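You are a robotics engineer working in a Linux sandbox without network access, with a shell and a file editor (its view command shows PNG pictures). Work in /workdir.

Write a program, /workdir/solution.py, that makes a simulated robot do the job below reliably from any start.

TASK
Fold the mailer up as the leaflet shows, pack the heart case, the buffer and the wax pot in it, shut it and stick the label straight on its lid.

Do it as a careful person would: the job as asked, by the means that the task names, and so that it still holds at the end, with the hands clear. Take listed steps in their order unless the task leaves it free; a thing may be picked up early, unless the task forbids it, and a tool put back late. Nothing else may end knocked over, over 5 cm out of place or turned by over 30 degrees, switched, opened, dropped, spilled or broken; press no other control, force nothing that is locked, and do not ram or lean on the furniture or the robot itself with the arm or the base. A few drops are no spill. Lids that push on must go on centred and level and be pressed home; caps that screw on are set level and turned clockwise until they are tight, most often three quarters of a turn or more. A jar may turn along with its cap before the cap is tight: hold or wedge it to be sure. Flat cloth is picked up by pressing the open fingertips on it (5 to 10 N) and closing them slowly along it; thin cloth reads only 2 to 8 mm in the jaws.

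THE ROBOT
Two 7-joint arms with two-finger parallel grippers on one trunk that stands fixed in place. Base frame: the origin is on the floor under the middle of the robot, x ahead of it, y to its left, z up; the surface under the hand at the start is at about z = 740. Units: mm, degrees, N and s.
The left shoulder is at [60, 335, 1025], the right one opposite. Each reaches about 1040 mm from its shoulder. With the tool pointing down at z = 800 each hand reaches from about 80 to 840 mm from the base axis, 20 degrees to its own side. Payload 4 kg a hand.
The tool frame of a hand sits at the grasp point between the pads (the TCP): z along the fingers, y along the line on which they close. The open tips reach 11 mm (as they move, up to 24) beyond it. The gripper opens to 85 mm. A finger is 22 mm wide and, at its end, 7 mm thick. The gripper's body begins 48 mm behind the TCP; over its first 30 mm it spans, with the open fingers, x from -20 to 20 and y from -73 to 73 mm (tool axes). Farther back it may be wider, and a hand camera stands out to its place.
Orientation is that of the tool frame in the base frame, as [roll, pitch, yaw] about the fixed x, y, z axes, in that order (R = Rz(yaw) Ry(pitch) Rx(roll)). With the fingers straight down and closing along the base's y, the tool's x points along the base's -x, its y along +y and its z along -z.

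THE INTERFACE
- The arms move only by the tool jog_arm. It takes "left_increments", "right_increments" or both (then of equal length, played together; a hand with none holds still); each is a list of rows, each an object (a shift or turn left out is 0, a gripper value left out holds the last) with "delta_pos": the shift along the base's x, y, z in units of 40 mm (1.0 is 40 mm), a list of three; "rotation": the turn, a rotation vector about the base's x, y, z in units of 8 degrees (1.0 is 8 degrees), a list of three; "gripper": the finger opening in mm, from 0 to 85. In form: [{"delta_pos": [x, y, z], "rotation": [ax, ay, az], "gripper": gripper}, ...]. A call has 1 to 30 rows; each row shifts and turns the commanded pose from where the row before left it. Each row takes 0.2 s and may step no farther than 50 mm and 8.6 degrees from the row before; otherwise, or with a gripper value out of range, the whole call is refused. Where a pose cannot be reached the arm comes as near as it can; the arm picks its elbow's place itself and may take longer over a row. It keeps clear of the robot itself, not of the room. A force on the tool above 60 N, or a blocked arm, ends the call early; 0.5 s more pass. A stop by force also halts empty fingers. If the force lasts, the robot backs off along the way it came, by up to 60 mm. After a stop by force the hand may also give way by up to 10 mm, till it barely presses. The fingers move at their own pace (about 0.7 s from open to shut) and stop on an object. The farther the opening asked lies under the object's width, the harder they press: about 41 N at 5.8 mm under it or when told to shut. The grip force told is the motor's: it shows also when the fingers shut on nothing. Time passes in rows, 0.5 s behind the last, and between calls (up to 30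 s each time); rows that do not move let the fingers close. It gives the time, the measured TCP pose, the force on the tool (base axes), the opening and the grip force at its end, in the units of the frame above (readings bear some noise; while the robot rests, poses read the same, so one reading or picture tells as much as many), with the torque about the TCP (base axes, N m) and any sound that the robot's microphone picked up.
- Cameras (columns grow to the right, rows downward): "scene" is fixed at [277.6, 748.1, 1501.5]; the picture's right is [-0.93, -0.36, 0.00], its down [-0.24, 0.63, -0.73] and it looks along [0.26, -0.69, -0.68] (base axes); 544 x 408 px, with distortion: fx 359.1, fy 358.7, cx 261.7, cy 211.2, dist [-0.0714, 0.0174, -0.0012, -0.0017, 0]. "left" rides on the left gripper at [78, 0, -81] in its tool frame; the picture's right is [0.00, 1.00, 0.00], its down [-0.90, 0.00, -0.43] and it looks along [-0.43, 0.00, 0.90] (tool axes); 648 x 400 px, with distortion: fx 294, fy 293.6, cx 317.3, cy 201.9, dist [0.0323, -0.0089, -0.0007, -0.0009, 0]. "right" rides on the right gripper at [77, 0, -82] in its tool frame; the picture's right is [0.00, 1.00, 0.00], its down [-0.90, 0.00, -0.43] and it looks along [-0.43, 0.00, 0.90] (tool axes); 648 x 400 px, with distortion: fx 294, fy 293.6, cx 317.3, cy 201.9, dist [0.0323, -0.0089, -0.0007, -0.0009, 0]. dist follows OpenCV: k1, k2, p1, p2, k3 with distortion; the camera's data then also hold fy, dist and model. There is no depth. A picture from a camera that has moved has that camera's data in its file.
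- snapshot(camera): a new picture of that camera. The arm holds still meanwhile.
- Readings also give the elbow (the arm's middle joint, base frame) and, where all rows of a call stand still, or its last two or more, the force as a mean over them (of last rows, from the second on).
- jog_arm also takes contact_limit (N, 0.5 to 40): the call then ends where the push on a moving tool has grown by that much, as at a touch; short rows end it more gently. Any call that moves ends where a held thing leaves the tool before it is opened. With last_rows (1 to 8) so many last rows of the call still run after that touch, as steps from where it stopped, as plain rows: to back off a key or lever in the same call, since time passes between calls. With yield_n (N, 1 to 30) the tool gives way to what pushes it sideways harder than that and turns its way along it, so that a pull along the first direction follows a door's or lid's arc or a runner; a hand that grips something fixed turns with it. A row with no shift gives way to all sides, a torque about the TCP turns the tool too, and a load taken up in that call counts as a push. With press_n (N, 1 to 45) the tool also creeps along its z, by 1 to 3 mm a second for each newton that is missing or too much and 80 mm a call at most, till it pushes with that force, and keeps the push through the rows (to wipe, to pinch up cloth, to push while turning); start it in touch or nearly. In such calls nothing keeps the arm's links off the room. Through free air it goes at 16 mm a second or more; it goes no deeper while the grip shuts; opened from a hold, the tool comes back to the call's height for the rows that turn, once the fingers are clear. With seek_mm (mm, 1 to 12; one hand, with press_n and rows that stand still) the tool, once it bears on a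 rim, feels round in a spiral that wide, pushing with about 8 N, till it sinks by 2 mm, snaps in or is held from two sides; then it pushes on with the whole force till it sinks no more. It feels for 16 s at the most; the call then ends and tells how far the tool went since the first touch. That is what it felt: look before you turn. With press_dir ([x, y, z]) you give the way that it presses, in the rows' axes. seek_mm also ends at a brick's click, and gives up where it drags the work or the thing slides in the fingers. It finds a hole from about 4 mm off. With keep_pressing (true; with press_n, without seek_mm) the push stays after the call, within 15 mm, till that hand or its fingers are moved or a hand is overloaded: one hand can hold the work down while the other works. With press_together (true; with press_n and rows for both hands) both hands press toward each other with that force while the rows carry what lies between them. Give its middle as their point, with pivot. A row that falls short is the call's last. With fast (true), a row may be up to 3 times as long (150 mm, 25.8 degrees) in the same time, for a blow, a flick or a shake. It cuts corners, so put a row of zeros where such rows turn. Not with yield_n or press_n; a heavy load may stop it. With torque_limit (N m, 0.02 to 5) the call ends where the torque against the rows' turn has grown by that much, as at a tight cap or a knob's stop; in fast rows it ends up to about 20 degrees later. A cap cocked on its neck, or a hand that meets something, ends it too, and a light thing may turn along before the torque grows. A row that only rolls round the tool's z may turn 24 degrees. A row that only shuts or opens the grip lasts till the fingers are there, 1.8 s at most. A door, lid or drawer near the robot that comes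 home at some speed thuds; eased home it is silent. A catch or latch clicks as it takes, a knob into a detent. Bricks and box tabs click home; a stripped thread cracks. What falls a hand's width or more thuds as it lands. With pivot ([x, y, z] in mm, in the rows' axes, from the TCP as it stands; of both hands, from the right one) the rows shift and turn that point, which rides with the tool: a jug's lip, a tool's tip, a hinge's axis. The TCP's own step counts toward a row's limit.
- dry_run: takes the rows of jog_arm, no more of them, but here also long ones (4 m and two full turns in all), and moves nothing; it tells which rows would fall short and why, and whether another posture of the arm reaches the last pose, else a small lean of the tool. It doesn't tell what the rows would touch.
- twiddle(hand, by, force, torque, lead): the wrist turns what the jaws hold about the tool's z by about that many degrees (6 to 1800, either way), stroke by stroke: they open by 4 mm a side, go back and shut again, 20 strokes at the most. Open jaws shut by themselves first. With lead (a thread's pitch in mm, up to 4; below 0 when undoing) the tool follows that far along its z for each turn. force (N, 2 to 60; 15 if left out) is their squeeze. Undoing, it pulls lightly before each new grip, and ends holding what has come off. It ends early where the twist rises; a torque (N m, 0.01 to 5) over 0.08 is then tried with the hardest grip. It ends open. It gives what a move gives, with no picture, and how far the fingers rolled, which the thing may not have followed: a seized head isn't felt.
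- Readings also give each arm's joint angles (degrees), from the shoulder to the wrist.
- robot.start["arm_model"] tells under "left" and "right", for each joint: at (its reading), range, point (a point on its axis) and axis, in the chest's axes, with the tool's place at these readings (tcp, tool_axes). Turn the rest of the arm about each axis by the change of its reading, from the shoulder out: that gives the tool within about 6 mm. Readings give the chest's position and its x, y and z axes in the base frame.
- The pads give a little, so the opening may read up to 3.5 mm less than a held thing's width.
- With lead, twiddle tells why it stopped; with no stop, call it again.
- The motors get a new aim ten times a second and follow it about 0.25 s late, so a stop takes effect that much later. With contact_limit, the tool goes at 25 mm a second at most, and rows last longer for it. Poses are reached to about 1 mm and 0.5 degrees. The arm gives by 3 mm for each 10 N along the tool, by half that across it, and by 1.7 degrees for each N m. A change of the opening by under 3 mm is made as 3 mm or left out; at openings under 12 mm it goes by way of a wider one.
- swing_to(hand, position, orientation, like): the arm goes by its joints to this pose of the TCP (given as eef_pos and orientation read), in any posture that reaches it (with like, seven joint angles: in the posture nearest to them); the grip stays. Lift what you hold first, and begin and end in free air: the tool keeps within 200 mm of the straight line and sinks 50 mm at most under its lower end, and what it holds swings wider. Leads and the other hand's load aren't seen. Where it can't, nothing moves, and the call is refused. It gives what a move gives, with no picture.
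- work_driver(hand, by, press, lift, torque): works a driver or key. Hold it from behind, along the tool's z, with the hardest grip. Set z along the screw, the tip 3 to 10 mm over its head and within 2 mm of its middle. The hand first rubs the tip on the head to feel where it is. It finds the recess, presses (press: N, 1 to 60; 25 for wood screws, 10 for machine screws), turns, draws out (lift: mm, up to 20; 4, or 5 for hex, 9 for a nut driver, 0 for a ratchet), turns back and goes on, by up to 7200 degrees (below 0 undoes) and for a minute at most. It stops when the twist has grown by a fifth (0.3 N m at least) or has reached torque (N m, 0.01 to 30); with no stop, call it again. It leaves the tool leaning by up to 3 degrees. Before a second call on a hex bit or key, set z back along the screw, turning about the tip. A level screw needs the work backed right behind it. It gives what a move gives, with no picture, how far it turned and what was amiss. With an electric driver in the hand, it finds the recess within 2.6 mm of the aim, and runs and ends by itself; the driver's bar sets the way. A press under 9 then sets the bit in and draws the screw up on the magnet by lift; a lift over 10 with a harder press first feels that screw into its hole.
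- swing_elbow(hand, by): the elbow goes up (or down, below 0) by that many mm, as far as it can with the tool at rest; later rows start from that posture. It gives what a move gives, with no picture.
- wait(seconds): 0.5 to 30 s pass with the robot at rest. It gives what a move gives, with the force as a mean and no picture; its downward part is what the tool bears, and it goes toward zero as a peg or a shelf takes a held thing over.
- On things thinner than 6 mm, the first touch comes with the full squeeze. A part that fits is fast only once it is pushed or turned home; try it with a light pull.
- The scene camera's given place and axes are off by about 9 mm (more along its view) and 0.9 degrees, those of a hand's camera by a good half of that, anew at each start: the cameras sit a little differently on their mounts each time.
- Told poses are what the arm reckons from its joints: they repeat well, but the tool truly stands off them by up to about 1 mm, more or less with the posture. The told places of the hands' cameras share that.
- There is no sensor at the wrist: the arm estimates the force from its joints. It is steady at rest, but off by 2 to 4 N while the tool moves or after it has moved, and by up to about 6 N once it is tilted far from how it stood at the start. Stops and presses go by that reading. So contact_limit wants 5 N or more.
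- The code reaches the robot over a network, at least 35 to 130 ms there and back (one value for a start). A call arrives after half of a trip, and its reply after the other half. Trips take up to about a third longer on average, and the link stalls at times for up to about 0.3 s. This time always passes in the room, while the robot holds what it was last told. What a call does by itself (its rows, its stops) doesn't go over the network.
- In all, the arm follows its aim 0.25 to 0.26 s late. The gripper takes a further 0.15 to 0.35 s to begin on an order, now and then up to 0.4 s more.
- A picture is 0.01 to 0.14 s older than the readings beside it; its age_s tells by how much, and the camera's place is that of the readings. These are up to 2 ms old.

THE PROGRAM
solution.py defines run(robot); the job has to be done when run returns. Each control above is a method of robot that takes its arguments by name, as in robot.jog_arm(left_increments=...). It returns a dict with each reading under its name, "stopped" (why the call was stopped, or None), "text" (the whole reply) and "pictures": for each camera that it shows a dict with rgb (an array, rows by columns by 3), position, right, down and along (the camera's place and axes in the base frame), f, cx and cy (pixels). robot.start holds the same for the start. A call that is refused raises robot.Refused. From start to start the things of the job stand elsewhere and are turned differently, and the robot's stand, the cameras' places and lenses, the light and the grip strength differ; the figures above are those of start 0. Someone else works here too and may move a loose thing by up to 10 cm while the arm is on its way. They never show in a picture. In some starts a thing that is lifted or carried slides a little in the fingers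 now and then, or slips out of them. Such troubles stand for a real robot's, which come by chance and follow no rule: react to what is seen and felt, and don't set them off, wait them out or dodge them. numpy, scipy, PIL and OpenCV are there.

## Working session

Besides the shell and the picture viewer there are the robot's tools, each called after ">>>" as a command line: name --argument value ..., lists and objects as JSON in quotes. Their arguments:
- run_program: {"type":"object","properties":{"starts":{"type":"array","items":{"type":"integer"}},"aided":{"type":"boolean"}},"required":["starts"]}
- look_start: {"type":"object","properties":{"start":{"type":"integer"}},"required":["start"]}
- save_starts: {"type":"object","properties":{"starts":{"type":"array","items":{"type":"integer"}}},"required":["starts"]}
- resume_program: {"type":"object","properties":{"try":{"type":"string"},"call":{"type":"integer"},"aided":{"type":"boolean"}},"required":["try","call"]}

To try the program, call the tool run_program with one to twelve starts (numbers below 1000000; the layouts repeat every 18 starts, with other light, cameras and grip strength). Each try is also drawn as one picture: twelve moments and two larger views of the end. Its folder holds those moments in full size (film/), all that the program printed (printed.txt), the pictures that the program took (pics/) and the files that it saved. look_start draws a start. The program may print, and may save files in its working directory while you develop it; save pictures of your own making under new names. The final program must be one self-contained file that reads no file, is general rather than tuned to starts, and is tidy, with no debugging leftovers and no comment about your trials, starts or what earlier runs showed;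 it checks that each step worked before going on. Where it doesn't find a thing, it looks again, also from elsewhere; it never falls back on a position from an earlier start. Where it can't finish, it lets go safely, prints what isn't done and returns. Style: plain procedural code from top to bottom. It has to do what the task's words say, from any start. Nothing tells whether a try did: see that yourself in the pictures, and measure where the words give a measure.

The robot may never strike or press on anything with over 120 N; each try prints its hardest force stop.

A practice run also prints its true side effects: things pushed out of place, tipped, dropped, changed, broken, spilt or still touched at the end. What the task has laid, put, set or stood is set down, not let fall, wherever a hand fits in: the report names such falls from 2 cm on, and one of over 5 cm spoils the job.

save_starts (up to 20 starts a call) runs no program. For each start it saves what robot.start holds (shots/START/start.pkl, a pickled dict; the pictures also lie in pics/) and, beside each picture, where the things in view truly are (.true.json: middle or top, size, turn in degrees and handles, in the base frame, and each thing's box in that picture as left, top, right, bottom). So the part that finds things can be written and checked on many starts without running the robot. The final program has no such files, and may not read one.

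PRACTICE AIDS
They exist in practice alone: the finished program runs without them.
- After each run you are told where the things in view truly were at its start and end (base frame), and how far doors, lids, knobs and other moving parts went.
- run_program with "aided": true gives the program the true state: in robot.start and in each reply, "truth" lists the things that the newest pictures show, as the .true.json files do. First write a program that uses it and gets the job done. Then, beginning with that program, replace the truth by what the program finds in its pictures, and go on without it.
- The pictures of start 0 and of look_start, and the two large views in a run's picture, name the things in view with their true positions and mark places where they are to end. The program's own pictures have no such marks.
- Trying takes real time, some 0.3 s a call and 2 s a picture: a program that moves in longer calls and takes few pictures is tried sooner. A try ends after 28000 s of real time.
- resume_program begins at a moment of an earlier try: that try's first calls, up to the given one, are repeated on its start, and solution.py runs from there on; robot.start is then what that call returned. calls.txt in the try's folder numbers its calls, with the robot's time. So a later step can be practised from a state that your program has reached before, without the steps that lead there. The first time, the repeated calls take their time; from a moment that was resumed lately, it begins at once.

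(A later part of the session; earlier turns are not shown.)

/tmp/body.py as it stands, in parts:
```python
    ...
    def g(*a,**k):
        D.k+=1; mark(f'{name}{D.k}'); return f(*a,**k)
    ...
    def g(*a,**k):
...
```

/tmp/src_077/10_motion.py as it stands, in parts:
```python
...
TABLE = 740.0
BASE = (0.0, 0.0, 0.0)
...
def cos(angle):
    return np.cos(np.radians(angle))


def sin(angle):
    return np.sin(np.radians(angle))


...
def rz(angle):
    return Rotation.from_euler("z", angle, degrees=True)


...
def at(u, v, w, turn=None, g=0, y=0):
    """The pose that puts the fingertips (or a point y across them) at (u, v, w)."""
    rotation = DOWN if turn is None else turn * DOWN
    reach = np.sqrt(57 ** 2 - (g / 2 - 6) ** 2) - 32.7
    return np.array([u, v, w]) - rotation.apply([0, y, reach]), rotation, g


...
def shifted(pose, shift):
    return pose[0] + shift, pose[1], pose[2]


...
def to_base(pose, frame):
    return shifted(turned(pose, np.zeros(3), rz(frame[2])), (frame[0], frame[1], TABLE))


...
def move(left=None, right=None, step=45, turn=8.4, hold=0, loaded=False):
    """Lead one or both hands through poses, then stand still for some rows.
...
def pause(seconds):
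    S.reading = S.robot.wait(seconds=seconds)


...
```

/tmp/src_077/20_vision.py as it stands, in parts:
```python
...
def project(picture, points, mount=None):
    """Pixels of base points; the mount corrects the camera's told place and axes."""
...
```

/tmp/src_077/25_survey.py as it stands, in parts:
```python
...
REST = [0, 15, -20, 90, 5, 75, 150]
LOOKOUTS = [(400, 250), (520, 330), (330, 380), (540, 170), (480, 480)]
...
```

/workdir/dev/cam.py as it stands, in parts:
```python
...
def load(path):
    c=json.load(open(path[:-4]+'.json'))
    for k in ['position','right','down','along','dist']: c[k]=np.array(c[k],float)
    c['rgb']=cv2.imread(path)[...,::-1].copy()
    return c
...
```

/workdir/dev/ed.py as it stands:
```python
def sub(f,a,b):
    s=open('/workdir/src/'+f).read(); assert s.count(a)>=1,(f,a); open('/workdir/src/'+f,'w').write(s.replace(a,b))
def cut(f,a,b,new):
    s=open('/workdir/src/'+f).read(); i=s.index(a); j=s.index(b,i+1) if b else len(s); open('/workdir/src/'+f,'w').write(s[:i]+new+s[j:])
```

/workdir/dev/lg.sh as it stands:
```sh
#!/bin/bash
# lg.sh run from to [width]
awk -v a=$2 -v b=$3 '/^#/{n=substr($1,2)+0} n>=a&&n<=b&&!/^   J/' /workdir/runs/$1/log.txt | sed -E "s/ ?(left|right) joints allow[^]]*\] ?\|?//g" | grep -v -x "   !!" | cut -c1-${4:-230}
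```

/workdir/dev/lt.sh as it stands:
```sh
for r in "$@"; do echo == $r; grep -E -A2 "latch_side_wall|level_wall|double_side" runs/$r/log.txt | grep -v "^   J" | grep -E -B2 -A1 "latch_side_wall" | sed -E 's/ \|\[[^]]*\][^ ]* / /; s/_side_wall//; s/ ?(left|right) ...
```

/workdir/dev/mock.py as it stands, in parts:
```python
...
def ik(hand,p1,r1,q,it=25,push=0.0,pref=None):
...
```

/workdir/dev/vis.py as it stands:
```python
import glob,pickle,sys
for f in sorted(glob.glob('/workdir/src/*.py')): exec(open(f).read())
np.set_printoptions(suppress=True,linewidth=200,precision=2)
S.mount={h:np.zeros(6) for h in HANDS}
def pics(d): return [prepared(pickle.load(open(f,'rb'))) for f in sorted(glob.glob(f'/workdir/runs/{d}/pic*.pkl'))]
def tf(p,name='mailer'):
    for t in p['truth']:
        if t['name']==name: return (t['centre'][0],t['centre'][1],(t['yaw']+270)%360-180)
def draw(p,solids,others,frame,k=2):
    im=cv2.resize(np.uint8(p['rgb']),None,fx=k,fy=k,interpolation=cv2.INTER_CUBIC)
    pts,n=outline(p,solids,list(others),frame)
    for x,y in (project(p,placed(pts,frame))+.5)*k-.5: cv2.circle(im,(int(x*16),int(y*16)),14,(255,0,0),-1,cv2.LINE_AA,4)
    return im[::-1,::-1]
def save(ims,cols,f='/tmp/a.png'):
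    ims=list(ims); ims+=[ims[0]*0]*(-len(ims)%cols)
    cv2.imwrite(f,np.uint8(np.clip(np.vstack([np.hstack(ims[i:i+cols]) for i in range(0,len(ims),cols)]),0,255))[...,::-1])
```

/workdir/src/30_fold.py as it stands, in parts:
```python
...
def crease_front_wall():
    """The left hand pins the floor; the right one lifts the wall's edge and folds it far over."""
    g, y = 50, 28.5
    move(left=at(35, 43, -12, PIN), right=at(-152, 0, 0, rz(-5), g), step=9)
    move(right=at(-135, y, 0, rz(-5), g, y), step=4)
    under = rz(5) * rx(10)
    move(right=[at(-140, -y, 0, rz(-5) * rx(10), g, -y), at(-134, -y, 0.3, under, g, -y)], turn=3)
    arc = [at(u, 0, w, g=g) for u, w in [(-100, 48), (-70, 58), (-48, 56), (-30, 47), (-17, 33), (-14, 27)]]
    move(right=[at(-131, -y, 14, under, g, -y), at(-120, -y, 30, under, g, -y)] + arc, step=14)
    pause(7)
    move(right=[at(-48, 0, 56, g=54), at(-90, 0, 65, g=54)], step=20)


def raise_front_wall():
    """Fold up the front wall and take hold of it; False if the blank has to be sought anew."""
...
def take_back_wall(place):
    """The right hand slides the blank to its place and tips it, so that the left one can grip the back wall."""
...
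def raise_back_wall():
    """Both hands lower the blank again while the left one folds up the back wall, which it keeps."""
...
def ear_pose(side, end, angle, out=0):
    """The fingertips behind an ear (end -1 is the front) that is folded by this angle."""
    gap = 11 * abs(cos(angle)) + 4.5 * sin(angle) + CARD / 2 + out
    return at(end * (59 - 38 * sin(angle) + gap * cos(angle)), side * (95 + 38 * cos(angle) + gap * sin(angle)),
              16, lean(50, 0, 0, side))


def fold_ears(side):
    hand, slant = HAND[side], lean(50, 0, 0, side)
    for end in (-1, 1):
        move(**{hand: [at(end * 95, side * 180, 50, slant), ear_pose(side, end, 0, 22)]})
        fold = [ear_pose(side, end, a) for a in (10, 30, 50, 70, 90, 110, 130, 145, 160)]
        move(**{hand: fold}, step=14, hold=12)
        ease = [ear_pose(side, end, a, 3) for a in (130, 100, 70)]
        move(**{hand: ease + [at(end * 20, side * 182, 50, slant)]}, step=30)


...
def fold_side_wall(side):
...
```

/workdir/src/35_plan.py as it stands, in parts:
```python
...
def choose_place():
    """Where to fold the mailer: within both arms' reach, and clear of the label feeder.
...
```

```bash
cd /workdir; dev/lg.sh 078_start20 28 61 200 | sed -E 's/ g([0-9]+)\.[0-9]/ g\1/g; s/_side_wall//'
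```

```text
#28 t56 raise_front_wall: L[44.8,130.3,119.8] g0 F[2,-3,-1] R[-61.0,-59.6,210.1] g84 F[0,0,0] |[531,-88,741]-32/0 
#29 pic right refit
   fit [532.2 -88.9 -32.5] 0.98 (531.0, -88.0, -32.0)
#30 t58 take_front_wall: R[-62.0,-30.0,43.2] g71 F[0,-1,2] |[531,-88,741]-32/0 
#31 t59 take_front_wall: R[-58.5,-29.1,41.6] g2 F[0,0,0] |[533,-89,742]-32/0 fw=90
MARK fold_walls3 31
#32 t60 take_back_wall: R[-58.7,-29.5,44.2] g2 F[0,1,-2] |[533,-89,743]-32/1 
#33 t62 take_back_wall: R[-58.8,-29.2,41.8] g2 F[-1,-1,2] |[485,17,742]-4/0 
#34 t64 take_back_wall: L[136.3,149.3,93.1] g36 F[-1,-2,3] R[-59.1,-48.0,75.1] g2 F[-1,0,0] |[484,8,785]-4/17 row=8 rwt=4
#35 t65 take_back_wall: L[114.6,70.6,68.0] g36 F[1,-1,4] |[484,9,784]-4/17 
#36 t66 take_back_wall: L[113.9,69.3,67.6] g2 F[1,-1,3] |[484,9,785]-4/17 
#37 t71 raise_back_wall: L[59.4,80.6,56.7] g3 F[3,1,4] R[-59.1,-29.3,42.6] g2 F[-3,-5,2] |[484,16,742]-4/1 bw=89 row=0
#38 t72 raise_back_wall: L[59.4,80.7,55.8] g2 F[2,3,10] |[484,16,742]-4/0 
#39 t73 raise_back_wall: R[-58.7,-29.5,44.6] g44 F[-1,0,1] |[484,16,742]-4/0 fw=87
#40 t76 raise_back_wall: R[-29.8,-129.7,190.6] g85 F[-2,1,0] |[484,16,742]-4/0 
#41 pic right refit
   fit [483.1  14.   -3.6] 0.67 (484.0, 16.0, -4.0)
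   fit [483.2  14.   -3.6] 0.69 (484.0, 16.0, -4.0)
#42 t78 fold_ears: R[-93.7,-132.6,15.9] g0 F[0,0,3] |[483,16,742]-4/0 rwt=1
#43 t84 fold_ears: L[58.5,79.2,55.6] g2 F[1,0,9] R[-33.5,-63.3,15.8] g0 F[1,0,2] |[482,16,741]-5/0 fw=82 rfe=151
#44 t86 fold_ears: R[-20.6,-181.3,50.4] g0 F[-1,1,-1] |[482,16,741]-5/0 rfe=84
#45 t88 fold_ears: R[93.6,-132.0,15.7] g0 F[-1,0,1] |[482,16,742]-5/0 
#46 t94 fold_ears: R[32.5,-63.2,15.2] g0 F[-2,-1,0] |[483,15,742]-4/0 rbe=160
#47 t95 fold_ears: R[19.5,-182.1,50.3] g0 F[-1,0,-1] |[482,15,741]-4/0 rbe=89
MARK fold4 47
#48 t97 double: L[58.0,88.6,65.1] g3 F[0,-1,6] R[-12.4,-274.1,15.4] g0 F[0,1,2] |[483,18,763]-4/8 low=2 lwt=5
#49 t98 double: R[-12.6,-227.6,15.8] g0 F[-2,-3,-1] |[483,19,761]-4/8 
#50 t99 double: L[59.0,80.7,55.4] g3 F[-1,2,10] R[-12.6,-218.3,35.8] g0 F[-2,0,-1] |[483,17,741]-4/0 low=0 lwt=1 riw=8 row=17 rwt=9
#51 t102 double: R[-12.4,-92.9,122.4] g0 F[0,-3,0] |[483,17,741]-4/0 rfe=90 riw=6 row=90 rwt=6
#52 t104 double: R[-12.9,-82.3,75.3] g62 F[0,0,5] |[483,17,741]-4/0 riw=23 rwt=59
#53 t105 double: R[-12.3,-81.3,59.1] g48 F[0,0,4] |[483,17,741]-4/0 riw=56 rwt=63
#54 t106 double: R[-12.3,-91.0,30.5] g36 F[2,0,4] |[483,17,741]-4/0 riw=99
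#55 t107 double: R[-12.8,-93.1,31.2] g27 F[0,-2,2] |[483,17,741]-4/0 riw=107 rwt=60
#56 t108 double: R[-13.1,-94.1,31.9] g20 F[-1,-3,2] |[483,17,741]-4/0 riw=114 rwt=58
#57 t110 double: L[59.1,80.5,55.3] g3 F[0,1,3] R[-12.2,-94.7,32.9] g15 F[-1,1,0] |[483,17,742]-4/0 riw=120 rwt=55
   !! stopped in row 1 (right hand): the held thing left the tool; the commanded pose is now the measured one
#58 t111 double: L[59.0,80.5,55.3] g3 F[-1,3,8] |[483,17,741]-4/0 
#59 t112 double: R[-12.1,-95.1,33.8] g11 F[-1,-4,0] |[483,17,742]-4/0 
#60 t114 double: R[-12.2,-95.2,33.3] g9 F[-1,-1,1] |[483,17,741]-4/0 rwt=59
#61 t116 latch: R[-9.5,-94.6,7.9] g9 F[-2,-6,26] |[483,17,741]-4/0 riw=117 rwt=62
```

```bash
cd /workdir; grep MARK runs/078_start20/log.txt | head -4; grep -h "gap" runs/07[78]*/log.txt | grep crease_front | grep -o "gap[0-9]*" | sort | uniq -c; python - <<'E'
exec(open('/workdir/dev/ed.py').read())
sub('30_fold.py','(-17, 33), (-14, 27)]]','(-17, 33), (-14, 18)]]')
E
cat > /tmp/b.py <<'E'
def rest():
    place=choose_place()
    raise_front_wall(); take_back_wall(place); raise_back_wall(); fold_ears(-1); fold_side_wall(-1)
E
cat dev/t2.py /tmp/b.py > /tmp/body.py; python dev/build.py /tmp/body.py runs/078_start20/mark_raise_front_wall2.pkl
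```

```text
MARK draw_aside1 12
MARK raise_front_wall2 16
MARK fold_walls3 31
MARK fold_side_wall4 47
      2 gap23
      3 gap24
      5 gap25
```

>>> resume_program --try "078_start20" --call 16 --aided true

```text
start 20: the program ran to its end; ended at 126 s after 50 calls; force stops 0; side effects: pk box back is still touched; pk box left back ear is still touched; picture: runs/079_start20/film.png
truly, at the start (base frame, mm): mailer middle [528.0, -87.0, 742.0], turned -125.0 degrees; heart case middle [661.0, 343.0, 748.0], turned -104.0 degrees; mailer inside top [532.0, -89.0, 743.0], turned -125.0 degrees; buffer middle [494.0, 338.0, 748.0], turned 61.0 degrees; wax pot middle [576.0, 239.0, 748.0], turned -113.0 degrees; label middle [596.0, -393.0, 815.0], turned -104.0 degrees; mailer right back ear middle [537.0, -241.0, 742.0], turned to -0.0 degrees (shut 90.0, open 0.0); mailer right outer wall middle [451.0, -199.0, 742.0], turned to -0.0 degrees (shut 90.0, open 0.0); mailer right wall top middle [427.0, -232.0, 741.0], turned to 0.0 degrees (shut 90.0, open 0.0); mailer right inner wall middle [405.0, -266.0, 741.0], turned to 0.0 degrees (shut 90.0, open 0.0); mailer left front ear middle [519.0, 67.0, 741.0], turned to 0.0 degrees (shut 90.0, open 0.0); mailer back wall middle [608.0, -142.0, 742.0], turned to 0.0 degrees (shut 90.0, open 0.0); mailer right lid wing middle [620.0, -291.0, 741.0], turned to -0.0 degrees (shut 90.0, open 0.0); mailer right front ear middle [381.0, -133.0, 742.0], turned to -0.0 degrees (shut 90.0, open 0.0); label feeder middle [632.0, -402.0, 777.0], turned -104.0 degrees; mailer left inner wall middle [652.0, 91.0, 742.0], turned to 0.0 degrees (shut 90.0, open 0.0)
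truly, at the end (base frame, mm): mailer middle [484.0, 17.0, 742.0], turned -94.0 degrees; heart case middle [661.0, 343.0, 748.0], turned -104.0 degrees; mailer inside top [488.0, 17.0, 744.0], turned -94.0 degrees; buffer middle [494.0, 338.0, 748.0], turned 61.0 degrees; wax pot middle [695.0, 215.0, 748.0], turned -113.0 degrees; label middle [596.0, -393.0, 815.0], turned -104.0 degrees; mailer right wall top middle [478.0, -78.0, 817.0], turned to 92.1 degrees (shut 90.0, open 0.0); mailer right inner wall middle [478.0, -74.0, 780.0], turned to 87.3 degrees (shut 90.0, open 0.0); mailer right outer wall middle [478.0, -81.0, 780.0], turned to 89.6 degrees (shut 90.0, open 0.0); mailer left back ear middle [552.0, 134.0, 778.0], turned to 0.1 degrees (shut 90.0, open 0.0); mailer right back ear middle [510.0, -80.0, 778.0], turned to 89.5 degrees (shut 90.0, open 0.0); mailer left lid wing middle [552.0, 128.0, 874.0], turned to 0.2 degrees (shut 90.0, open 0.0); mailer right front ear middle [392.0, -90.0, 775.0], turned to -46.4 degrees (shut 90.0, open 0.0); mailer left outer wall middle [494.0, 153.0, 743.0], turned to 0.4 degrees (shut 90.0, open 0.0); mailer right lid wing middle [535.0, -102.0, 874.0], turned to 0.4 degrees (shut 90.0, open 0.0); mailer back wall middle [543.0, 13.0, 779.0], turned to 90.6 degrees (shut 90.0, open 0.0)
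truly, parts that move: mailer right back ear turns from 90 (shut) to 0 (open) degrees: -0 at the start, -1.1 to 158.3 on the way, 89.5 at the end; mailer right outer wall turns from 90 (shut) to 0 (open) degrees: -0 at the start, -0 to 90.4 on the way, 89.6 at the end; mailer right wall top turns from 90 (shut) to 0 (open) degrees: 0 at the start, -0.2 to 93.1 on the way, 92.1 at the end; mailer right inner wall turns from 90 (shut) to 0 (open) degrees: 0 at the start, 0 to 108.6 on the way, 87.3 at the end; mailer left front ear turns from 90 (shut) to 0 (open) degrees: 0 at the start, -65.8 to 0 on the way, -35.4 at the end; mailer back wall turns from 90 (shut) to 0 (open) degrees: 0 at the start, 0 to 90.7 on the way, 90.6 at the end; mailer right lid wing turns from 90 (shut) to 0 (open) degrees: -0 at the start, -0 to 1.3 on the way, 0.4 at the end; mailer right front ear turns from 90 (shut) to 0 (open) degrees: -0 at the start, -65.8 to -0 on the way, -46.4 at the end
```

```bash
cd /workdir; python - <<'E'
exec(open('/workdir/dev/ed.py').read())
sub('30_fold.py','(-17, 33), (-14, 18)]]','(-17, 33), (-14, 27)]]')
E
dev/lg.sh 079_start20 22 70 200 | sed -E 's/ g([0-9]+)\.[0-9]/ g\1/g; s/_side_wall//; s/ \|\[[^]]*\][^ ]* / /' | grep -E "=|click"; for r in runs/07[4-8]_*; do echo $(basename $r) $(grep -o -E " [lr]fe=-[0-9]+" $r/log.txt); done
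```

```text
#24 t40 crease_front_wall: R[-144.5,-3.1,5.0] g50 F[-12,-4,-1] fw=7
#25 t44 crease_front_wall: L[43.9,43.5,6.0] g0 F[8,-1,20] R[-15.7,3.5,28.8] g51 F[-6,0,17] gap23/181 fw=152 lfe=-43 rfe=-43
#26 t52 crease_front_wall: R[-13.7,2.8,23.6] g49 F[-1,2,9] gap21/182 fw=158 lfe=-66 rfe=-66
#27 t54 crease_front_wall: R[-90.7,-0.1,65.2] g53 F[0,0,1] fw=93 lfe=-35 rfe=-35
#31 t60 take_front_wall: R[-59.3,-29.5,42.0] g2 F[0,0,1] fw=90
#34 t65 take_back_wall: L[136.1,150.3,93.0] g36 F[0,-1,3] R[-59.7,-46.7,75.1] g2 F[-1,0,1] row=8 rwt=4
#37 t72 raise_back_wall: L[58.2,79.6,56.7] g3 F[1,0,6] R[-59.7,-29.3,42.1] g2 F[-1,-1,2] bw=90 row=0
#42 t81 fold_ears: R[-94.7,-132.4,15.3] g0 F[0,-3,1] rfe=-51 rwt=1
#43 t87 fold_ears: R[-34.5,-63.2,15.9] g0 F[0,0,1] rfe=-36
#46 t96 fold_ears: R[32.1,-63.0,16.0] g0 F[-3,-1,0] rbe=158
#47 t98 fold_ears: R[17.9,-181.7,50.0] g0 F[-1,1,-1] rbe=88
#48 t100 double: L[58.4,89.5,64.2] g3 F[-1,-4,7] R[-13.7,-273.6,15.8] g0 F[-1,1,2] low=2 lwt=4
#50 t102 double: L[58.6,82.3,56.5] g3 F[-2,4,13] R[-13.2,-218.0,35.7] g0 F[0,-3,0] low=0 lwt=1 riw=8 row=16 rwt=9
#51 t104 double: R[-13.7,-92.1,122.6] g0 F[0,-2,0] riw=10 row=85 rwt=12
#52 t106 double: R[-13.7,-82.6,74.4] g62 F[0,-1,5] rfe=-50 riw=12 rwt=73
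#53 t107 double: R[-13.3,-79.8,60.2] g48 F[-1,-1,5] rfe=-47 riw=33 rwt=84
#54 t109 double: L[58.6,81.8,56.4] g3 F[-1,0,4] R[-13.7,-89.9,31.1] g37 F[0,1,2] fw=79 rfe=-49 riw=77 row=89
#55 t110 double: L[59.4,80.5,56.4] g3 F[-2,2,10] R[-11.5,-91.4,30.7] g37 F[-1,1,3] rfe=-51
#56 t111 double: R[-11.5,-91.7,32.4] g27 F[-1,-1,2] rbe=90 riw=86 rwt=81
#57 t113 double: L[59.2,79.6,56.5] g3 F[-1,-1,2] R[-11.6,-94.2,33.5] g21 F[-1,0,2] riw=98 rwt=74
#58 t114 double: R[-11.9,-93.4,33.2] g22 F[-2,-1,2] rfe=-48 riw=95
#60 t116 double: R[-11.7,-94.1,33.2] g15 F[-1,-2,2] rfe=-47 riw=107 rwt=69
#61 t118 double: R[-12.1,-94.8,33.1] g10 F[0,-1,0] riw=109 rwt=71
#63 t121 latch: R[-9.9,-94.6,7.1] g9 F[-3,-4,26] riw=98 rwt=82
   !! heard: click, click
#64 t123 latch: R[-9.5,-93.3,5.8] g11 F[-4,-7,37] riw=87 rwt=93
074_start24 lfe=-27 rfe=-27 lfe=-30 rfe=-30 lfe=-14 rfe=-14
074_start25 lfe=-20 rfe=-20 lfe=-35 rfe=-35 lfe=-16 rfe=-16
074_start27 lfe=-19 rfe=-19 lfe=-33 rfe=-33 lfe=-15 rfe=-15
074_start29 lfe=-18 rfe=-18 lfe=-28 rfe=-28 lfe=-13 rfe=-13
075_start24 lfe=-13 rfe=-13
076_start31 lfe=-20 rfe=-20 lfe=-38 rfe=-38 lfe=-18 rfe=-18
076_start32 lfe=-18 rfe=-18 lfe=-31 rfe=-31 lfe=-14 rfe=-14
076_start33 lfe=-28 rfe=-28 lfe=-38 rfe=-38 lfe=-18 rfe=-18
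076_start34 lfe=-21 rfe=-21 lfe=-43 rfe=-43 lfe=-20 rfe=-20
076_start35 lfe=-26 rfe=-26 lfe=-29 rfe=-29 lfe=-13 rfe=-13
076_start38 lfe=-17 rfe=-17 lfe=-28 rfe=-28 lfe=-13 rfe=-13
077_start19 lfe=-28 rfe=-28 lfe=-32 rfe=-32 lfe=-14 rfe=-14
077_start21 lfe=-19 rfe=-19 lfe=-31 rfe=-31 lfe=-14 rfe=-14
077_start22 lfe=-22 rfe=-22 lfe=-46 rfe=-46 lfe=-22 rfe=-22 lfe=-35
077_start28 lfe=-21 rfe=-21 lfe=-41 rfe=-41 lfe=-20 rfe=-20
077_start32 lfe=-18 rfe=-18 lfe=-28 rfe=-28 lfe=-13 rfe=-13
077_start36 lfe=-27 rfe=-27 lfe=-34 rfe=-34 lfe=-15 rfe=-15
078_start20 lfe=-18 rfe=-18 lfe=-29 rfe=-29 lfe=-13 rfe=-13
078_start26 lfe=-28 rfe=-28 lfe=-38 rfe=-38 lfe=-18 rfe=-18
078_start30 lfe=-20 rfe=-20 lfe=-39 rfe=-39 lfe=-18 rfe=-18
078_start41 lfe=-23 rfe=-23 lfe=-46 rfe=-46 lfe=-22 rfe=-22 lfe=-20
078_start47 lfe=-20 rfe=-20 lfe=-38 rfe=-38 lfe=-18 rfe=-18
078_start49 lfe=-18 rfe=-18 lfe=-31 rfe=-31 lfe=-14 rfe=-14
078_start53 lfe=-24 rfe=-24 lfe=-33 rfe=-33 lfe=-15 rfe=-15
078_start58 lfe=-21 rfe=-21 lfe=-42 rfe=-42 lfe=-21 rfe=-21
```

```bash
cd /workdir; cat > /tmp/v.py <<'E'
exec(open('/workdir/dev/vis.py').read())
L=[pickle.load(open(f'/workdir/runs/{r}/pic{n:03d}.pkl','rb')) for r,n in [('078_start47',3),('078_start47',6),('078_start47',11),('078_start47',13),('078_start47',15),('078_start47',17)]]
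save([np.array(p['rgb'])[::-1,::-1] for p in L],2)
E
ls runs/078_start47/*.pkl | grep pic | head -12 | tr '\n' ' '; python /tmp/v.py; dev/lg.sh 078_start47 1 19 150
```

```text
runs/078_start47/mark_pick_up10.pkl runs/078_start47/mark_pick_up8.pkl runs/078_start47/mark_pick_up9.pkl runs/078_start47/pic003.pkl runs/078_start47/pic004.pkl runs/078_start47/pic006.pkl runs/078_start47/pic007.pkl runs/078_start47/pic009.pkl runs/078_start47/pic010.pkl runs/078_start47/pic012.pkl runs/078_start47/pic014.pkl runs/078_start47/pic016.pkl #1 t4 go_to_lookout: L[399.8,250.0,340.6] g85.2 F[0,0,0] R[374.8,-32.6,331.5] g85.2 F[1,0,0] |[575,139,741]4/0 
#2 t6 go_to_lookout: R[400.6,-250.1,340.0] g85.2 F[1,0,-2] |[575,139,741]4/0 
#3 pic left survey_blank
#4 pic right survey_blank
#5 t10 survey_blank: L[59.9,129.7,279.8] g85.2 F[1,-1,0] R[60.2,-130.5,280.9] g85.2 F[1,0,0] |[575,139,741]4/0 
#6 pic left survey_blank
#7 pic right survey_blank
#8 t13 survey_blank: L[39.1,109.3,230.7] g85.2 F[2,0,0] R[-119.9,-130.3,230.9] g85.2 F[0,0,-2] |[575,139,741]4/0 
#9 pic left survey_blank
#10 pic right survey_blank
   cal [575.4 137.8   4.2] 0.96 (575.0, 139.0, 4.0)
   find heart case [707.3 447.    6.6] ([710.0, 449.0, 748.0], -174.0, 0)
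   find wax pot [546.8 463.3  58.7] ([548.0, 467.0, 748.0], 55.0, 0)
   find buffer [456.1 306.4  18.1] ([457.0, 309.0, 748.0], -162.0, 0)
#11 t17 go_to_lookout: R[-203.6,-373.5,340.1] g85.2 F[1,-2,0] |[575,139,741]4/0 
#12 pic right seek
   find label None ([782.0, -228.0, 815.0], -116.0, 0)
#13 t18 go_to_lookout: R[-89.5,-462.6,340.3] g85.2 F[0,0,-3] |[575,139,741]4/0 
#14 pic right seek
   find label None ([782.0, -228.0, 815.0], -116.0, 0)
#15 t21 go_to_lookout: R[-282.6,-498.4,339.6] g85.2 F[2,1,-4] |[575,139,741]4/0 
#16 pic right seek
   find label None ([782.0, -228.0, 815.0], -116.0, 0)
#17 t24 go_to_lookout: R[-58.5,-305.2,339.9] g85.2 F[1,0,-2] |[575,139,741]4/0 
#18 pic right seek
   find label [ 782.6 -228.6  -26.2] ([782.0, -228.0, 815.0], -116.0, 0)
   choose_place [530.4 121.    8. ]
#19 t29 look_closely: L[-114.9,177.4,145.2] g85.2 F[1,0,0] |[575,139,741]4/0 Traceback (most recent call last):
  File "/tmp/v.py", line 2, in <module>
    L=[pickle.load(open(f'/workdir/runs/{r}/pic{n:03d}.pkl','rb')) for r,n in [('078_start47',3),('078_start47',6),('078_start47',11),('078_start47',13),('078_start47',15),('078_start47',17)]]
                   ~~~~^^^^^^^^^^^^^^^^^^^^^^^^^^^^^^^^^^^^^^^^^^
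FileNotFoundError: [Errno 2] No such file or directory: '/workdir/runs/078_start47/pic011.pkl'
```

View /tmp/a.png

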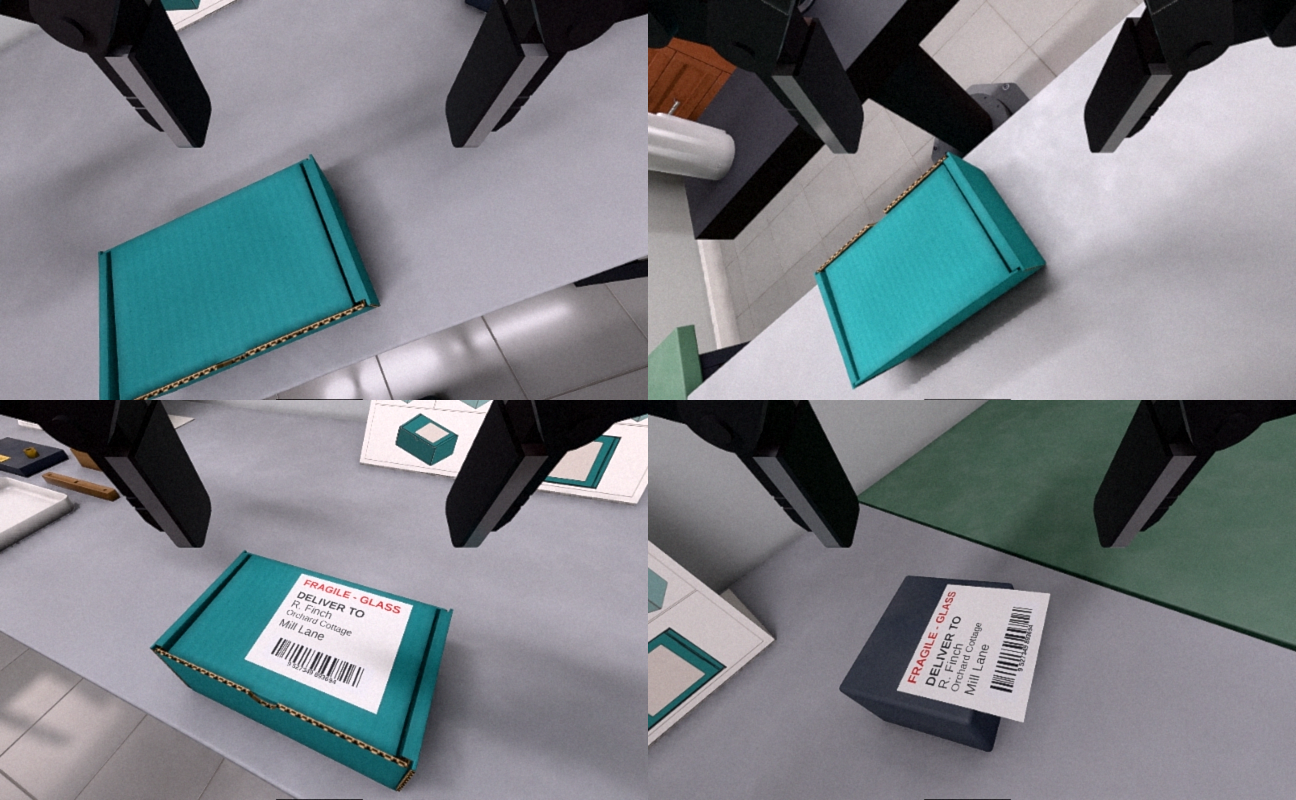

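```bash
cd /workdir; cat > /tmp/v.py <<'E'
exec(open('/workdir/dev/vis.py').read())
L=[pickle.load(open(f'/workdir/runs/078_start47/pic{n:03d}.pkl','rb')) for n in (7,10,12,14,16,18)]
save([np.array(p['rgb'])[::-1,::-1] for p in L],2)
E
python /tmp/v.py
```

```text
(no output)
```

View /tmp/a.png

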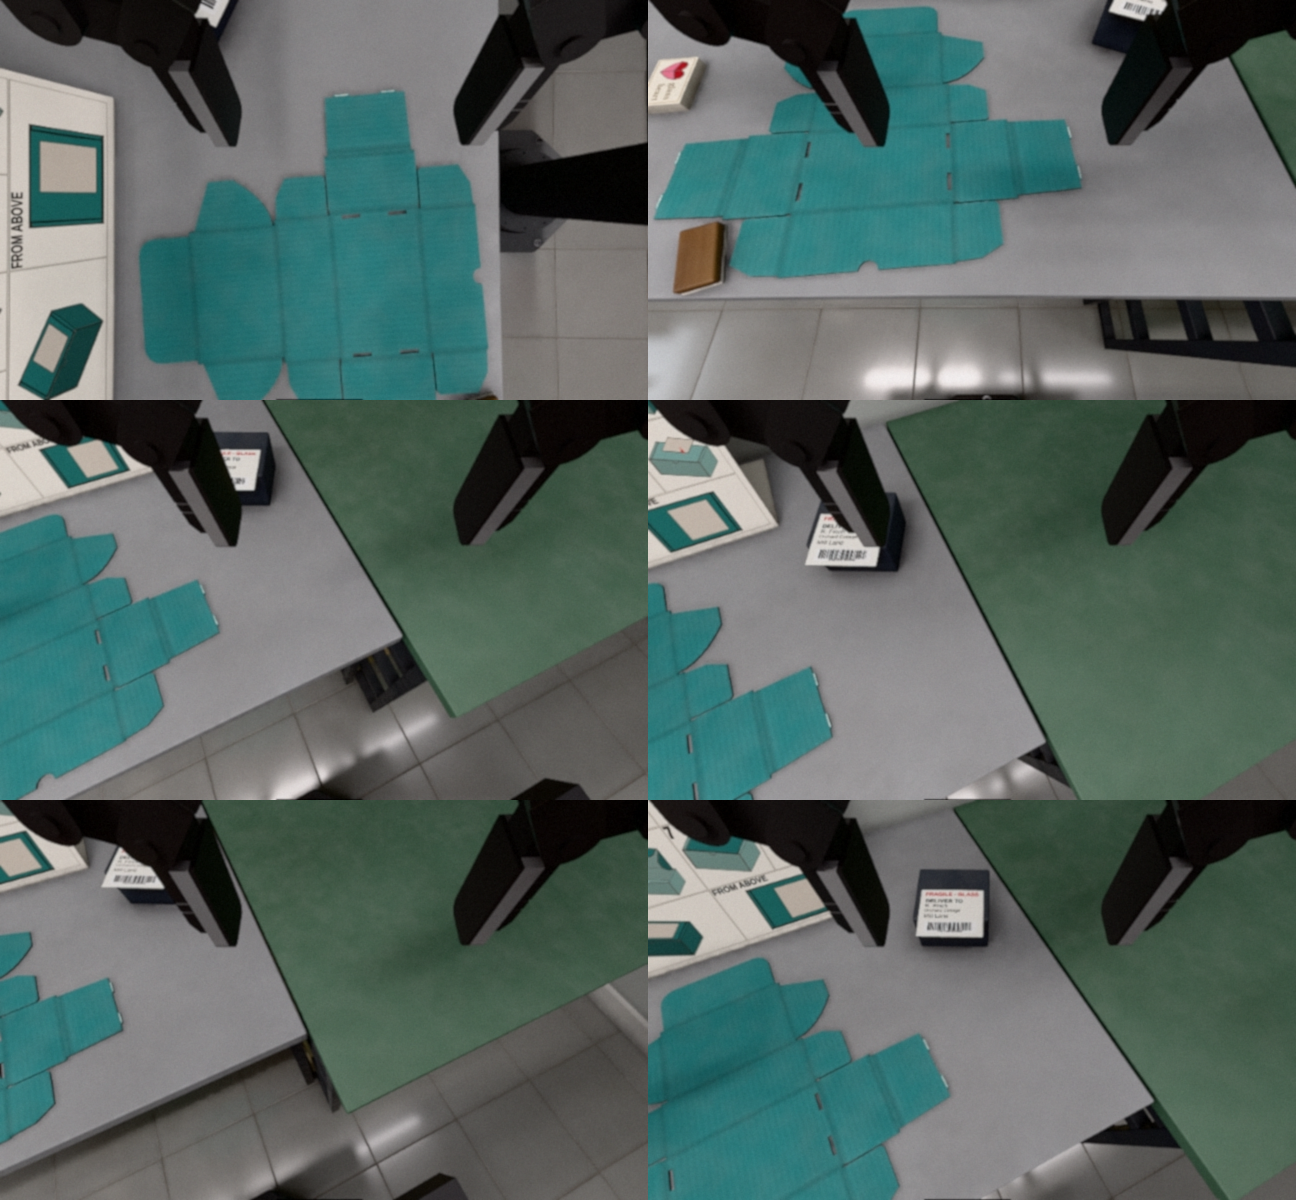

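```bash
cd /workdir; cat > /tmp/cov.py <<'E'
exec(open('/workdir/dev/vis.py').read())
import itertools
P=pickle.load(open('/workdir/runs/078_start47/pic018.pkl','rb'))
rgb=np.array(P['rgb']); Q=[np.array(pickle.load(open(f'/workdir/runs/078_start47/pic{n:03d}.pkl','rb'))['rgb']).max(2) for n in (7,10,12,14,16,18)]
m=np.uint8(np.max(Q,axis=0)<75); m[:240]=0
m=cv2.dilate(cv2.morphologyEx(m,cv2.MORPH_CLOSE,np.ones((25,25),np.uint8)),np.ones((9,9),np.uint8))
def cam(pose):
    p,R,_=pose
    return dict(P,position=p+R.apply([77,0,-82]),right=R.apply([0,1,0]),down=R.apply([-.9,0,-.43]),along=R.apply([-.43,0,.9]))
def sees(side,x,y,pts,h,r):
    c=cam(to_base(at(x,side*y,340,rz(25*side),85),BASE))
    ring=np.array([(r*cos(a)*k,r*sin(a)*k,0) for a in range(0,360,30) for k in(1,.5)])
    px=project(c,pts[:,None]+ring+(0,0,TABLE+h))
    ok=np.all((px>3)&(px<(644,396)),axis=(1,2)); q=np.clip(px,0,(647,399)).astype(int)
    return ok&~m[q[...,1],q[...,0]].any(axis=1)
lab=np.mgrid[340:861:20,-480:-119:20,0:1].reshape(3,-1).T.astype(float); it=np.mgrid[300:881:20,60:641:20,0:1].reshape(3,-1).T.astype(float)
it=it[np.hypot(it[:,0]-60,it[:,1]-335)<850]
C={(x,y):np.r_[sees(-1,x,y,lab,75,62),sees(1,x,y,it,16,50)] for x in range(320,681,20) for y in range(140,501,20)}
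def rep(L):
    n=np.sum([np.r_[sees(-1,x,y,lab,75,62),sees(1,x,y,it,16,50)] for x,y in L],axis=0); print(L,'label',np.bincount(n[:len(lab)]),'items',np.bincount(n[len(lab):]))
rep(LOOKOUTS)
L=LOOKOUTS[:3]
for k in range(3):
    n=np.sum([np.r_[sees(-1,x,y,lab,75,62),sees(1,x,y,it,16,50)] for x,y in L],axis=0)
    best=max(C,key=lambda c:np.sum(C[c]*0.2**n)); L=L+[best]; rep(L)
for L in ([(400,250),(520,330),(330,380),(660,240),(620,440),(540,170)],[(400,250),(520,330),(330,380),(660,240),(620,440)]): rep(L)
E
python /tmp/cov.py; sed -n 1,60p dev/mock.py
```

```text
[(400, 250), (520, 330), (330, 380), (540, 170), (480, 480)] label [ 17  25 179 149 120  23] items [ 28  10 189 220 315 129]
[(400, 250), (520, 330), (330, 380), (400, 140)] label [ 20  87 114 254  38] items [ 12 102 155 388 234]
[(400, 250), (520, 330), (330, 380), (400, 140), (680, 280)] label [  3  31 115 254  99  11] items [  9  24 111 351 337  59]
[(400, 250), (520, 330), (330, 380), (400, 140), (680, 280), (340, 140)] label [  3  23  81 149 177  77   3] items [  0  15  92 162 316 264  42]
[(400, 250), (520, 330), (330, 380), (660, 240), (620, 440), (540, 170)] label [  8  14  94 175 162  60] items [ 25   6 122 174 294 232  38]
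[(400, 250), (520, 330), (330, 380), (660, 240), (620, 440)] label [  8  22 240 140  82  21] items [ 25   6 213 319 240  88]
"""kinematic mock of the robot: min-norm IK with soft limit avoidance"""
import sys,pickle,numpy as np
sys.path.insert(0,'/workdir/dev')
from kin import *
ARM=pickle.load(open('/workdir/shots/0/start.pkl','rb'))['arm_model']
LO=np.array([r[0] for r in ARM['left']['range']]); HI=np.array([r[1] for r in ARM['left']['range']])
def ik(hand,p1,r1,q,it=25,push=0.0,pref=None):
    q=np.array(q,float)
    for i in range(it):
        pts,axs,p,R=fk(ARM[hand],q)
        e=np.r_[(p1-p)/300,(r1*Rot.from_matrix(R).inv()).as_rotvec()]
        if i>2 and np.linalg.norm(e)<3e-4: break
        J=np.vstack([np.cross(axs,p-pts).T/300,axs.T])
        W=np.ones(7)
        for k in range(2):
            Jw=J*W; Ji=(Jw.T@np.linalg.inv(Jw@Jw.T+1e-4*np.eye(6)))*W[:,None]; dq=Ji@e
            W=np.where(((q>=HI-1e-6)&(dq>0))|((q<=LO+1e-6)&(dq<0)),0.02,W)
        if i<2:
            g=np.clip((LO+12-q),0,None)-np.clip(q-(HI-12),0,None)
            dq+=(np.eye(7)-Ji@J)@np.radians(g)*push
        if pref is not None and i<it-8: dq+=(np.eye(7)-Ji@J)@np.radians(np.array(pref)-q)*0.3
        dq*=min(1,0.3/(abs(dq).max()+1e-9)); q=np.clip(q+np.degrees(dq),LO,HI)
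    return q,np.linalg.norm(e[:3])*300+np.degrees(np.linalg.norm(e[3:])),pts
class Mock:
    class Refused(Exception): pass
    def __init__(s,start=0,verbose=True):
        st=pickle.load(open(f'/workdir/shots/{start}/start.pkl','rb')); s.start=st; s.t=0; s.v=verbose; s.q={}; s.p={}; s.hist=[]; s.n=0
        for h in('left','right'):
            s.q[h]=np.array(st[h+'_joint angles']); s.p[h]=[np.array(st[h+'_eef_pos']),Rot.from_euler('xyz',st[h+'_orientation'],degrees=True),85.]
    def reply(s):
        r={'stopped':None,'text':'click, click','time_s':s.t}
        for h,(p,R,g) in s.p.items():
            r.update({h+'_eef_pos':p.tolist(),h+'_orientation':R.as_euler('xyz',degrees=True).tolist(),h+'_opening':max(g,3),h+'_joint angles':s.q[h],h+'_wrist_force':[0,0,0],h+'_finger_force':0})
        return r
    def who(s):
        f=sys._getframe(2)
        while f.f_code.co_name in('move','grip','pause','swing','look'): f=f.f_back
        return f.f_code.co_name+':'+str(f.f_lineno)
    def jog_arm(s,**kw):
        n=len(next(iter(kw.values()))); err={'left':0,'right':0}; gp=[999,999]; who=s.who()
        for i in range(n):
            for h in('left','right'):
                if h+'_increments' not in kw: continue
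                row={'delta_pos':[0,0,0],'rotation':[0,0,0],**kw[h+'_increments'][i]}; P=s.p[h]
                assert np.linalg.norm(row['delta_pos'])<=1.25 and np.linalg.norm(row['rotation'])*8<=8.6 and 0<=row['gripper']<=85,row
                s.p[h]=P=[P[0]+np.array(row['delta_pos'])*40,Rot.from_rotvec(np.array(row['rotation'])*8,degrees=True)*P[1],row['gripper']]
                s.q[h],e,pts=ik(h,P[0],P[1],s.q[h],push=0.5); err[h]=max(err[h],e)
            gp=np.minimum(gp,clearance(ARM,s.reply()))
            s.hist.append((who,{h:(*s.p[h],s.q[h].copy()) for h in s.p}))
        s.t+=n*0.2+0.6; s.n+=1
        bad=max(err.values())>1 or gp[0]<8 or gp[1]<15
        if s.v or bad: print(f'{who} t{s.t:.0f}',*[h[0]+str(np.round(s.q[h]).astype(int).tolist()).replace(' ','')+(f' ERR{err[h]:.0f}' if err[h]>1 else '') for h in s.q],'gap%.0f/%.0f'%tuple(gp))
        return s.reply()
    def swing_to(s,hand,position,orientation,like):
        R=Rot.from_euler('xyz',orientation,degrees=True); s.p[hand]=[np.array(position),R,s.p[hand][2]]
        s.q[hand],e,_=ik(hand,np.array(position),R,like,it=60); s.t+=4
        if s.v or e>1: print('swing',hand,np.round(s.q[hand]).astype(int),f'{e:.1f}')
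        return s.reply()
    def wait(s,seconds): s.t+=seconds; return s.reply()
```

```bash
cd /workdir; python - <<'E'
exec(open('/workdir/dev/ed.py').read())
sub('25_survey.py','[(400, 250), (520, 330), (330, 380), (540, 170), (480, 480)]','[(400, 250), (520, 330), (330, 380), (660, 260), (440, 140), (600, 460), (340, 150)]')
sub('30_fold.py','pause(7)','pause(25)')
sub('30_fold.py','''        move(**{hand: [at(end * 95, side * 180, 50, slant), ear_pose(side, end, 0, 22)]})
''','''        behind = ear_pose(side, end, 0, 22 if end > 0 else 34)
        move(**{hand: [shifted(behind, (0, side * 47, 34)), behind]})
''')
E
cat >> /tmp/cov.py <<'E'
import mock
for h,s in(('left',1),('right',-1)):
    for x,y in LOOKOUTS:
        p,R,_=to_base(at(x,s*y,340,rz(25*s),85),BASE); q,e,_=mock.ik(h,p,R,REST,it=60); print(h,x,y,np.round(q),round(e,1))
E
sed -i '1a sys.path.insert(0,"/workdir/dev")' /tmp/cov.py; python /tmp/cov.py | sed -n '1p;7,30p'
cat dev/t2.py /tmp/b.py > /tmp/body.py; python dev/build.py /tmp/body.py runs/078_start20/mark_raise_front_wall2.pkl
```

```text
[(400, 250), (520, 330), (330, 380), (660, 260), (440, 140), (600, 460), (340, 150)] label [  1  18  50 110 202  84  47   1] items [  0  27  12  92 337 247 149  27]
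left 400 250 [ -2.   6. -17.  92.   2.  82. 140.] 0.0
left 520 330 [ -8.  21. -13.  73.   5.  87. 151.] 0.0
left 330 380 [-20.  -5.  -8. 103.  -1.  82. 167.] 0.0
left 660 260 [  3.  46. -12.  29.   9. 105. 145.] 0.0
left 440 140 [ 12.  17. -20.  79.   6.  85. 123.] 0.0
left 600 460 [-17.  36.  -8.  49.   5.  96. 166.] 0.0
left 340 150 [ 11.   4. -24.  95.   2.  82. 121.] 0.0
right 400 250 [ -2.   6. -17.  92.   2.  82. 140.] 0.0
right 520 330 [ -8.  21. -13.  73.   5.  87. 151.] 0.0
right 330 380 [-20.  -5.  -8. 103.  -1.  82. 167.] 0.0
right 660 260 [  3.  46. -12.  29.   9. 105. 145.] 0.0
right 440 140 [ 12.  17. -20.  80.   6.  85. 123.] 0.0
right 600 460 [-17.  36.  -8.  49.   5.  96. 166.] 0.0
right 340 150 [ 11.   4. -24.  95.   2.  82. 121.] 0.0
```

>>> resume_program --try "078_start20" --call 16 --aided true

```text
start 20: the program ran to its end; ended at 146 s after 47 calls; force stops 0; side effects: pk box back is still touched; pk box left back ear is still touched; picture: runs/080_start20/film.png
truly, at the start (base frame, mm): mailer middle [528.0, -87.0, 742.0], turned -125.0 degrees; heart case middle [661.0, 343.0, 748.0], turned -104.0 degrees; mailer inside top [532.0, -89.0, 743.0], turned -125.0 degrees; buffer middle [494.0, 338.0, 748.0], turned 61.0 degrees; wax pot middle [576.0, 239.0, 748.0], turned -113.0 degrees; label middle [596.0, -393.0, 815.0], turned -104.0 degrees; mailer right back ear middle [537.0, -241.0, 742.0], turned to -0.0 degrees (shut 90.0, open 0.0); mailer right outer wall middle [451.0, -199.0, 742.0], turned to -0.0 degrees (shut 90.0, open 0.0); mailer right wall top middle [427.0, -232.0, 741.0], turned to 0.0 degrees (shut 90.0, open 0.0); mailer right inner wall middle [405.0, -266.0, 741.0], turned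 to 0.0 degrees (shut 90.0, open 0.0); mailer left front ear middle [519.0, 67.0, 741.0], turned to 0.0 degrees (shut 90.0, open 0.0); mailer back wall middle [608.0, -142.0, 742.0], turned to 0.0 degrees (shut 90.0, open 0.0); mailer right lid wing middle [620.0, -291.0, 741.0], turned to -0.0 degrees (shut 90.0, open 0.0); mailer right front ear middle [381.0, -133.0, 742.0], turned to -0.0 degrees (shut 90.0, open 0.0); label feeder middle [632.0, -402.0, 777.0], turned -104.0 degrees; mailer left inner wall middle [652.0, 91.0, 742.0], turned to 0.0 degrees (shut 90.0, open 0.0)
truly, at the end (base frame, mm): mailer middle [484.0, 18.0, 741.0], turned -94.0 degrees; heart case middle [661.0, 343.0, 748.0], turned -104.0 degrees; mailer inside top [487.0, 18.0, 743.0], turned -94.0 degrees; buffer middle [494.0, 338.0, 748.0], turned 61.0 degrees; wax pot middle [695.0, 215.0, 748.0], turned -113.0 degrees; label middle [596.0, -393.0, 815.0], turned -104.0 degrees; mailer right wall top middle [477.0, -77.0, 816.0], turned to 91.7 degrees (shut 90.0, open 0.0); mailer right inner wall middle [477.0, -73.0, 779.0], turned to 87.8 degrees (shut 90.0, open 0.0); mailer right outer wall middle [476.0, -80.0, 779.0], turned to 89.6 degrees (shut 90.0, open 0.0); mailer left back ear middle [551.0, 135.0, 778.0], turned to 0.1 degrees (shut 90.0, open 0.0); mailer right front ear middle [443.0, -74.0, 779.0], turned to 89.5 degrees (shut 90.0, open 0.0); mailer right back ear middle [509.0, -79.0, 778.0], turned to 89.5 degrees (shut 90.0, open 0.0); mailer left lid wing middle [551.0, 129.0, 874.0], turned to 0.2 degrees (shut 90.0, open 0.0); mailer left outer wall middle [493.0, 154.0, 742.0], turned to 0.3 degrees (shut 90.0, open 0.0); mailer right lid wing middle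 [534.0, -101.0, 874.0], turned to 0.5 degrees (shut 90.0, open 0.0); mailer back wall middle [542.0, 14.0, 779.0], turned to 89.9 degrees (shut 90.0, open 0.0)
truly, parts that move: mailer right back ear turns from 90 (shut) to 0 (open) degrees: -0 at the start, -0.9 to 156.5 on the way, 89.5 at the end; mailer right outer wall turns from 90 (shut) to 0 (open) degrees: -0 at the start, -0.1 to 90.3 on the way, 89.6 at the end; mailer right wall top turns from 90 (shut) to 0 (open) degrees: 0 at the start, -0.2 to 92.6 on the way, 91.7 at the end; mailer right inner wall turns from 90 (shut) to 0 (open) degrees: 0 at the start, 0 to 111.5 on the way, 87.8 at the end; mailer left front ear turns from 90 (shut) to 0 (open) degrees: 0 at the start, -34.5 to 0 on the way, -17.2 at the end; mailer back wall turns from 90 (shut) to 0 (open) degrees: 0 at the start, 0 to 89.9 on the way, 89.9 at the end; mailer right lid wing turns from 90 (shut) to 0 (open) degrees: -0 at the start, -0 to 1.4 on the way, 0.5 at the end; mailer right front ear turns from 90 (shut) to 0 (open) degrees: -0 at the start, -34.5 to 153.4 on the way, 89.5 at the end
```

```bash
cd /workdir; cat > dev/ang.sh <<'E'
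dev/lg.sh $1 $2 $3 220 | sed -E 's/ g([0-9]+)\.[0-9]/ g\1/g; s/_side_wall//; s/ \|\[[^]]*\][^ ]* / /' | grep -E "=|click"
E
bash dev/ang.sh 080_start20 22 80
```

```text
#24 t45 crease_front_wall: L[43.1,42.8,6.0] g0 F[7,-2,20] R[-143.9,-3.6,5.1] g50 F[-13,-3,1] fw=7
#25 t49 crease_front_wall: R[-20.4,2.6,35.3] g51 F[-10,-2,16] fw=144 lfe=-18 rfe=-18
#26 t75 crease_front_wall: R[-17.9,2.4,32.0] g50 F[-8,-1,9] gap25/184 fw=149 lfe=-34 rfe=-34
#27 t77 crease_front_wall: R[-90.1,0.5,66.2] g53 F[0,0,0] fw=89 lfe=-17 rfe=-17
#34 t88 take_back_wall: L[136.0,150.0,92.2] g36 F[0,-2,2] R[-59.2,-47.6,75.0] g2 F[-2,0,-1] row=8 rwt=4
#37 t95 raise_back_wall: L[58.8,79.0,57.7] g3 F[1,-2,6] R[-59.7,-30.0,42.4] g2 F[-1,-2,1] bw=89 row=0
#42 t104 fold_ears: R[-106.7,-132.7,15.5] g0 F[0,0,1] rwt=1
#43 t110 fold_ears: R[-33.9,-63.3,16.3] g0 F[2,-2,0] fw=83 rfe=153
#44 t112 fold_ears: R[-21.6,-181.7,49.4] g0 F[-1,0,0] rfe=85
#46 t119 fold_ears: R[31.7,-63.6,16.1] g0 F[-2,-2,0] rbe=156
#47 t121 fold_ears: R[18.6,-181.9,49.6] g0 F[-1,0,0] rbe=87
#48 t123 double: L[58.1,89.3,64.5] g3 F[-1,-1,6] R[-13.1,-274.3,15.0] g0 F[-1,0,0] low=2 lwt=4
#50 t125 double: L[59.1,81.9,57.2] g3 F[0,4,13] R[-13.2,-218.2,36.1] g0 F[0,-1,-1] low=0 lwt=1 riw=8 row=16 rwt=9
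#51 t128 double: R[-13.7,-92.8,122.1] g0 F[0,0,0] rbe=90 rfe=90 riw=5 row=90 rwt=6
#52 t130 double: R[-13.5,-83.1,74.5] g62 F[1,0,4] riw=13 rwt=69
#53 t131 double: L[59.1,80.8,56.9] g3 F[0,2,13] R[-13.6,-81.0,59.9] g48 F[-1,-1,4] riw=41 rwt=76
#54 t132 double: R[-13.6,-90.4,29.9] g35 F[1,1,2] riw=84 rwt=79
#55 t133 double: R[-13.2,-91.7,31.4] g27 F[0,-1,2] riw=88
#56 t135 double: R[-13.7,-92.5,31.8] g22 F[-1,0,2] riw=97 rwt=74
#57 t136 double: R[-13.2,-94.0,32.7] g14 F[-1,-1,2] riw=108 rwt=69
#58 t137 double: R[-13.2,-94.1,32.5] g10 F[-1,-1,-1] riw=111
#60 t142 latch: R[-11.3,-93.5,5.2] g9 F[-1,-2,20] fw=88 riw=90 rwt=91
   !! heard: click, click
#61 t143 latch: R[-11.0,-91.8,4.8] g12 F[-5,-5,35] riw=88 rwt=93
```

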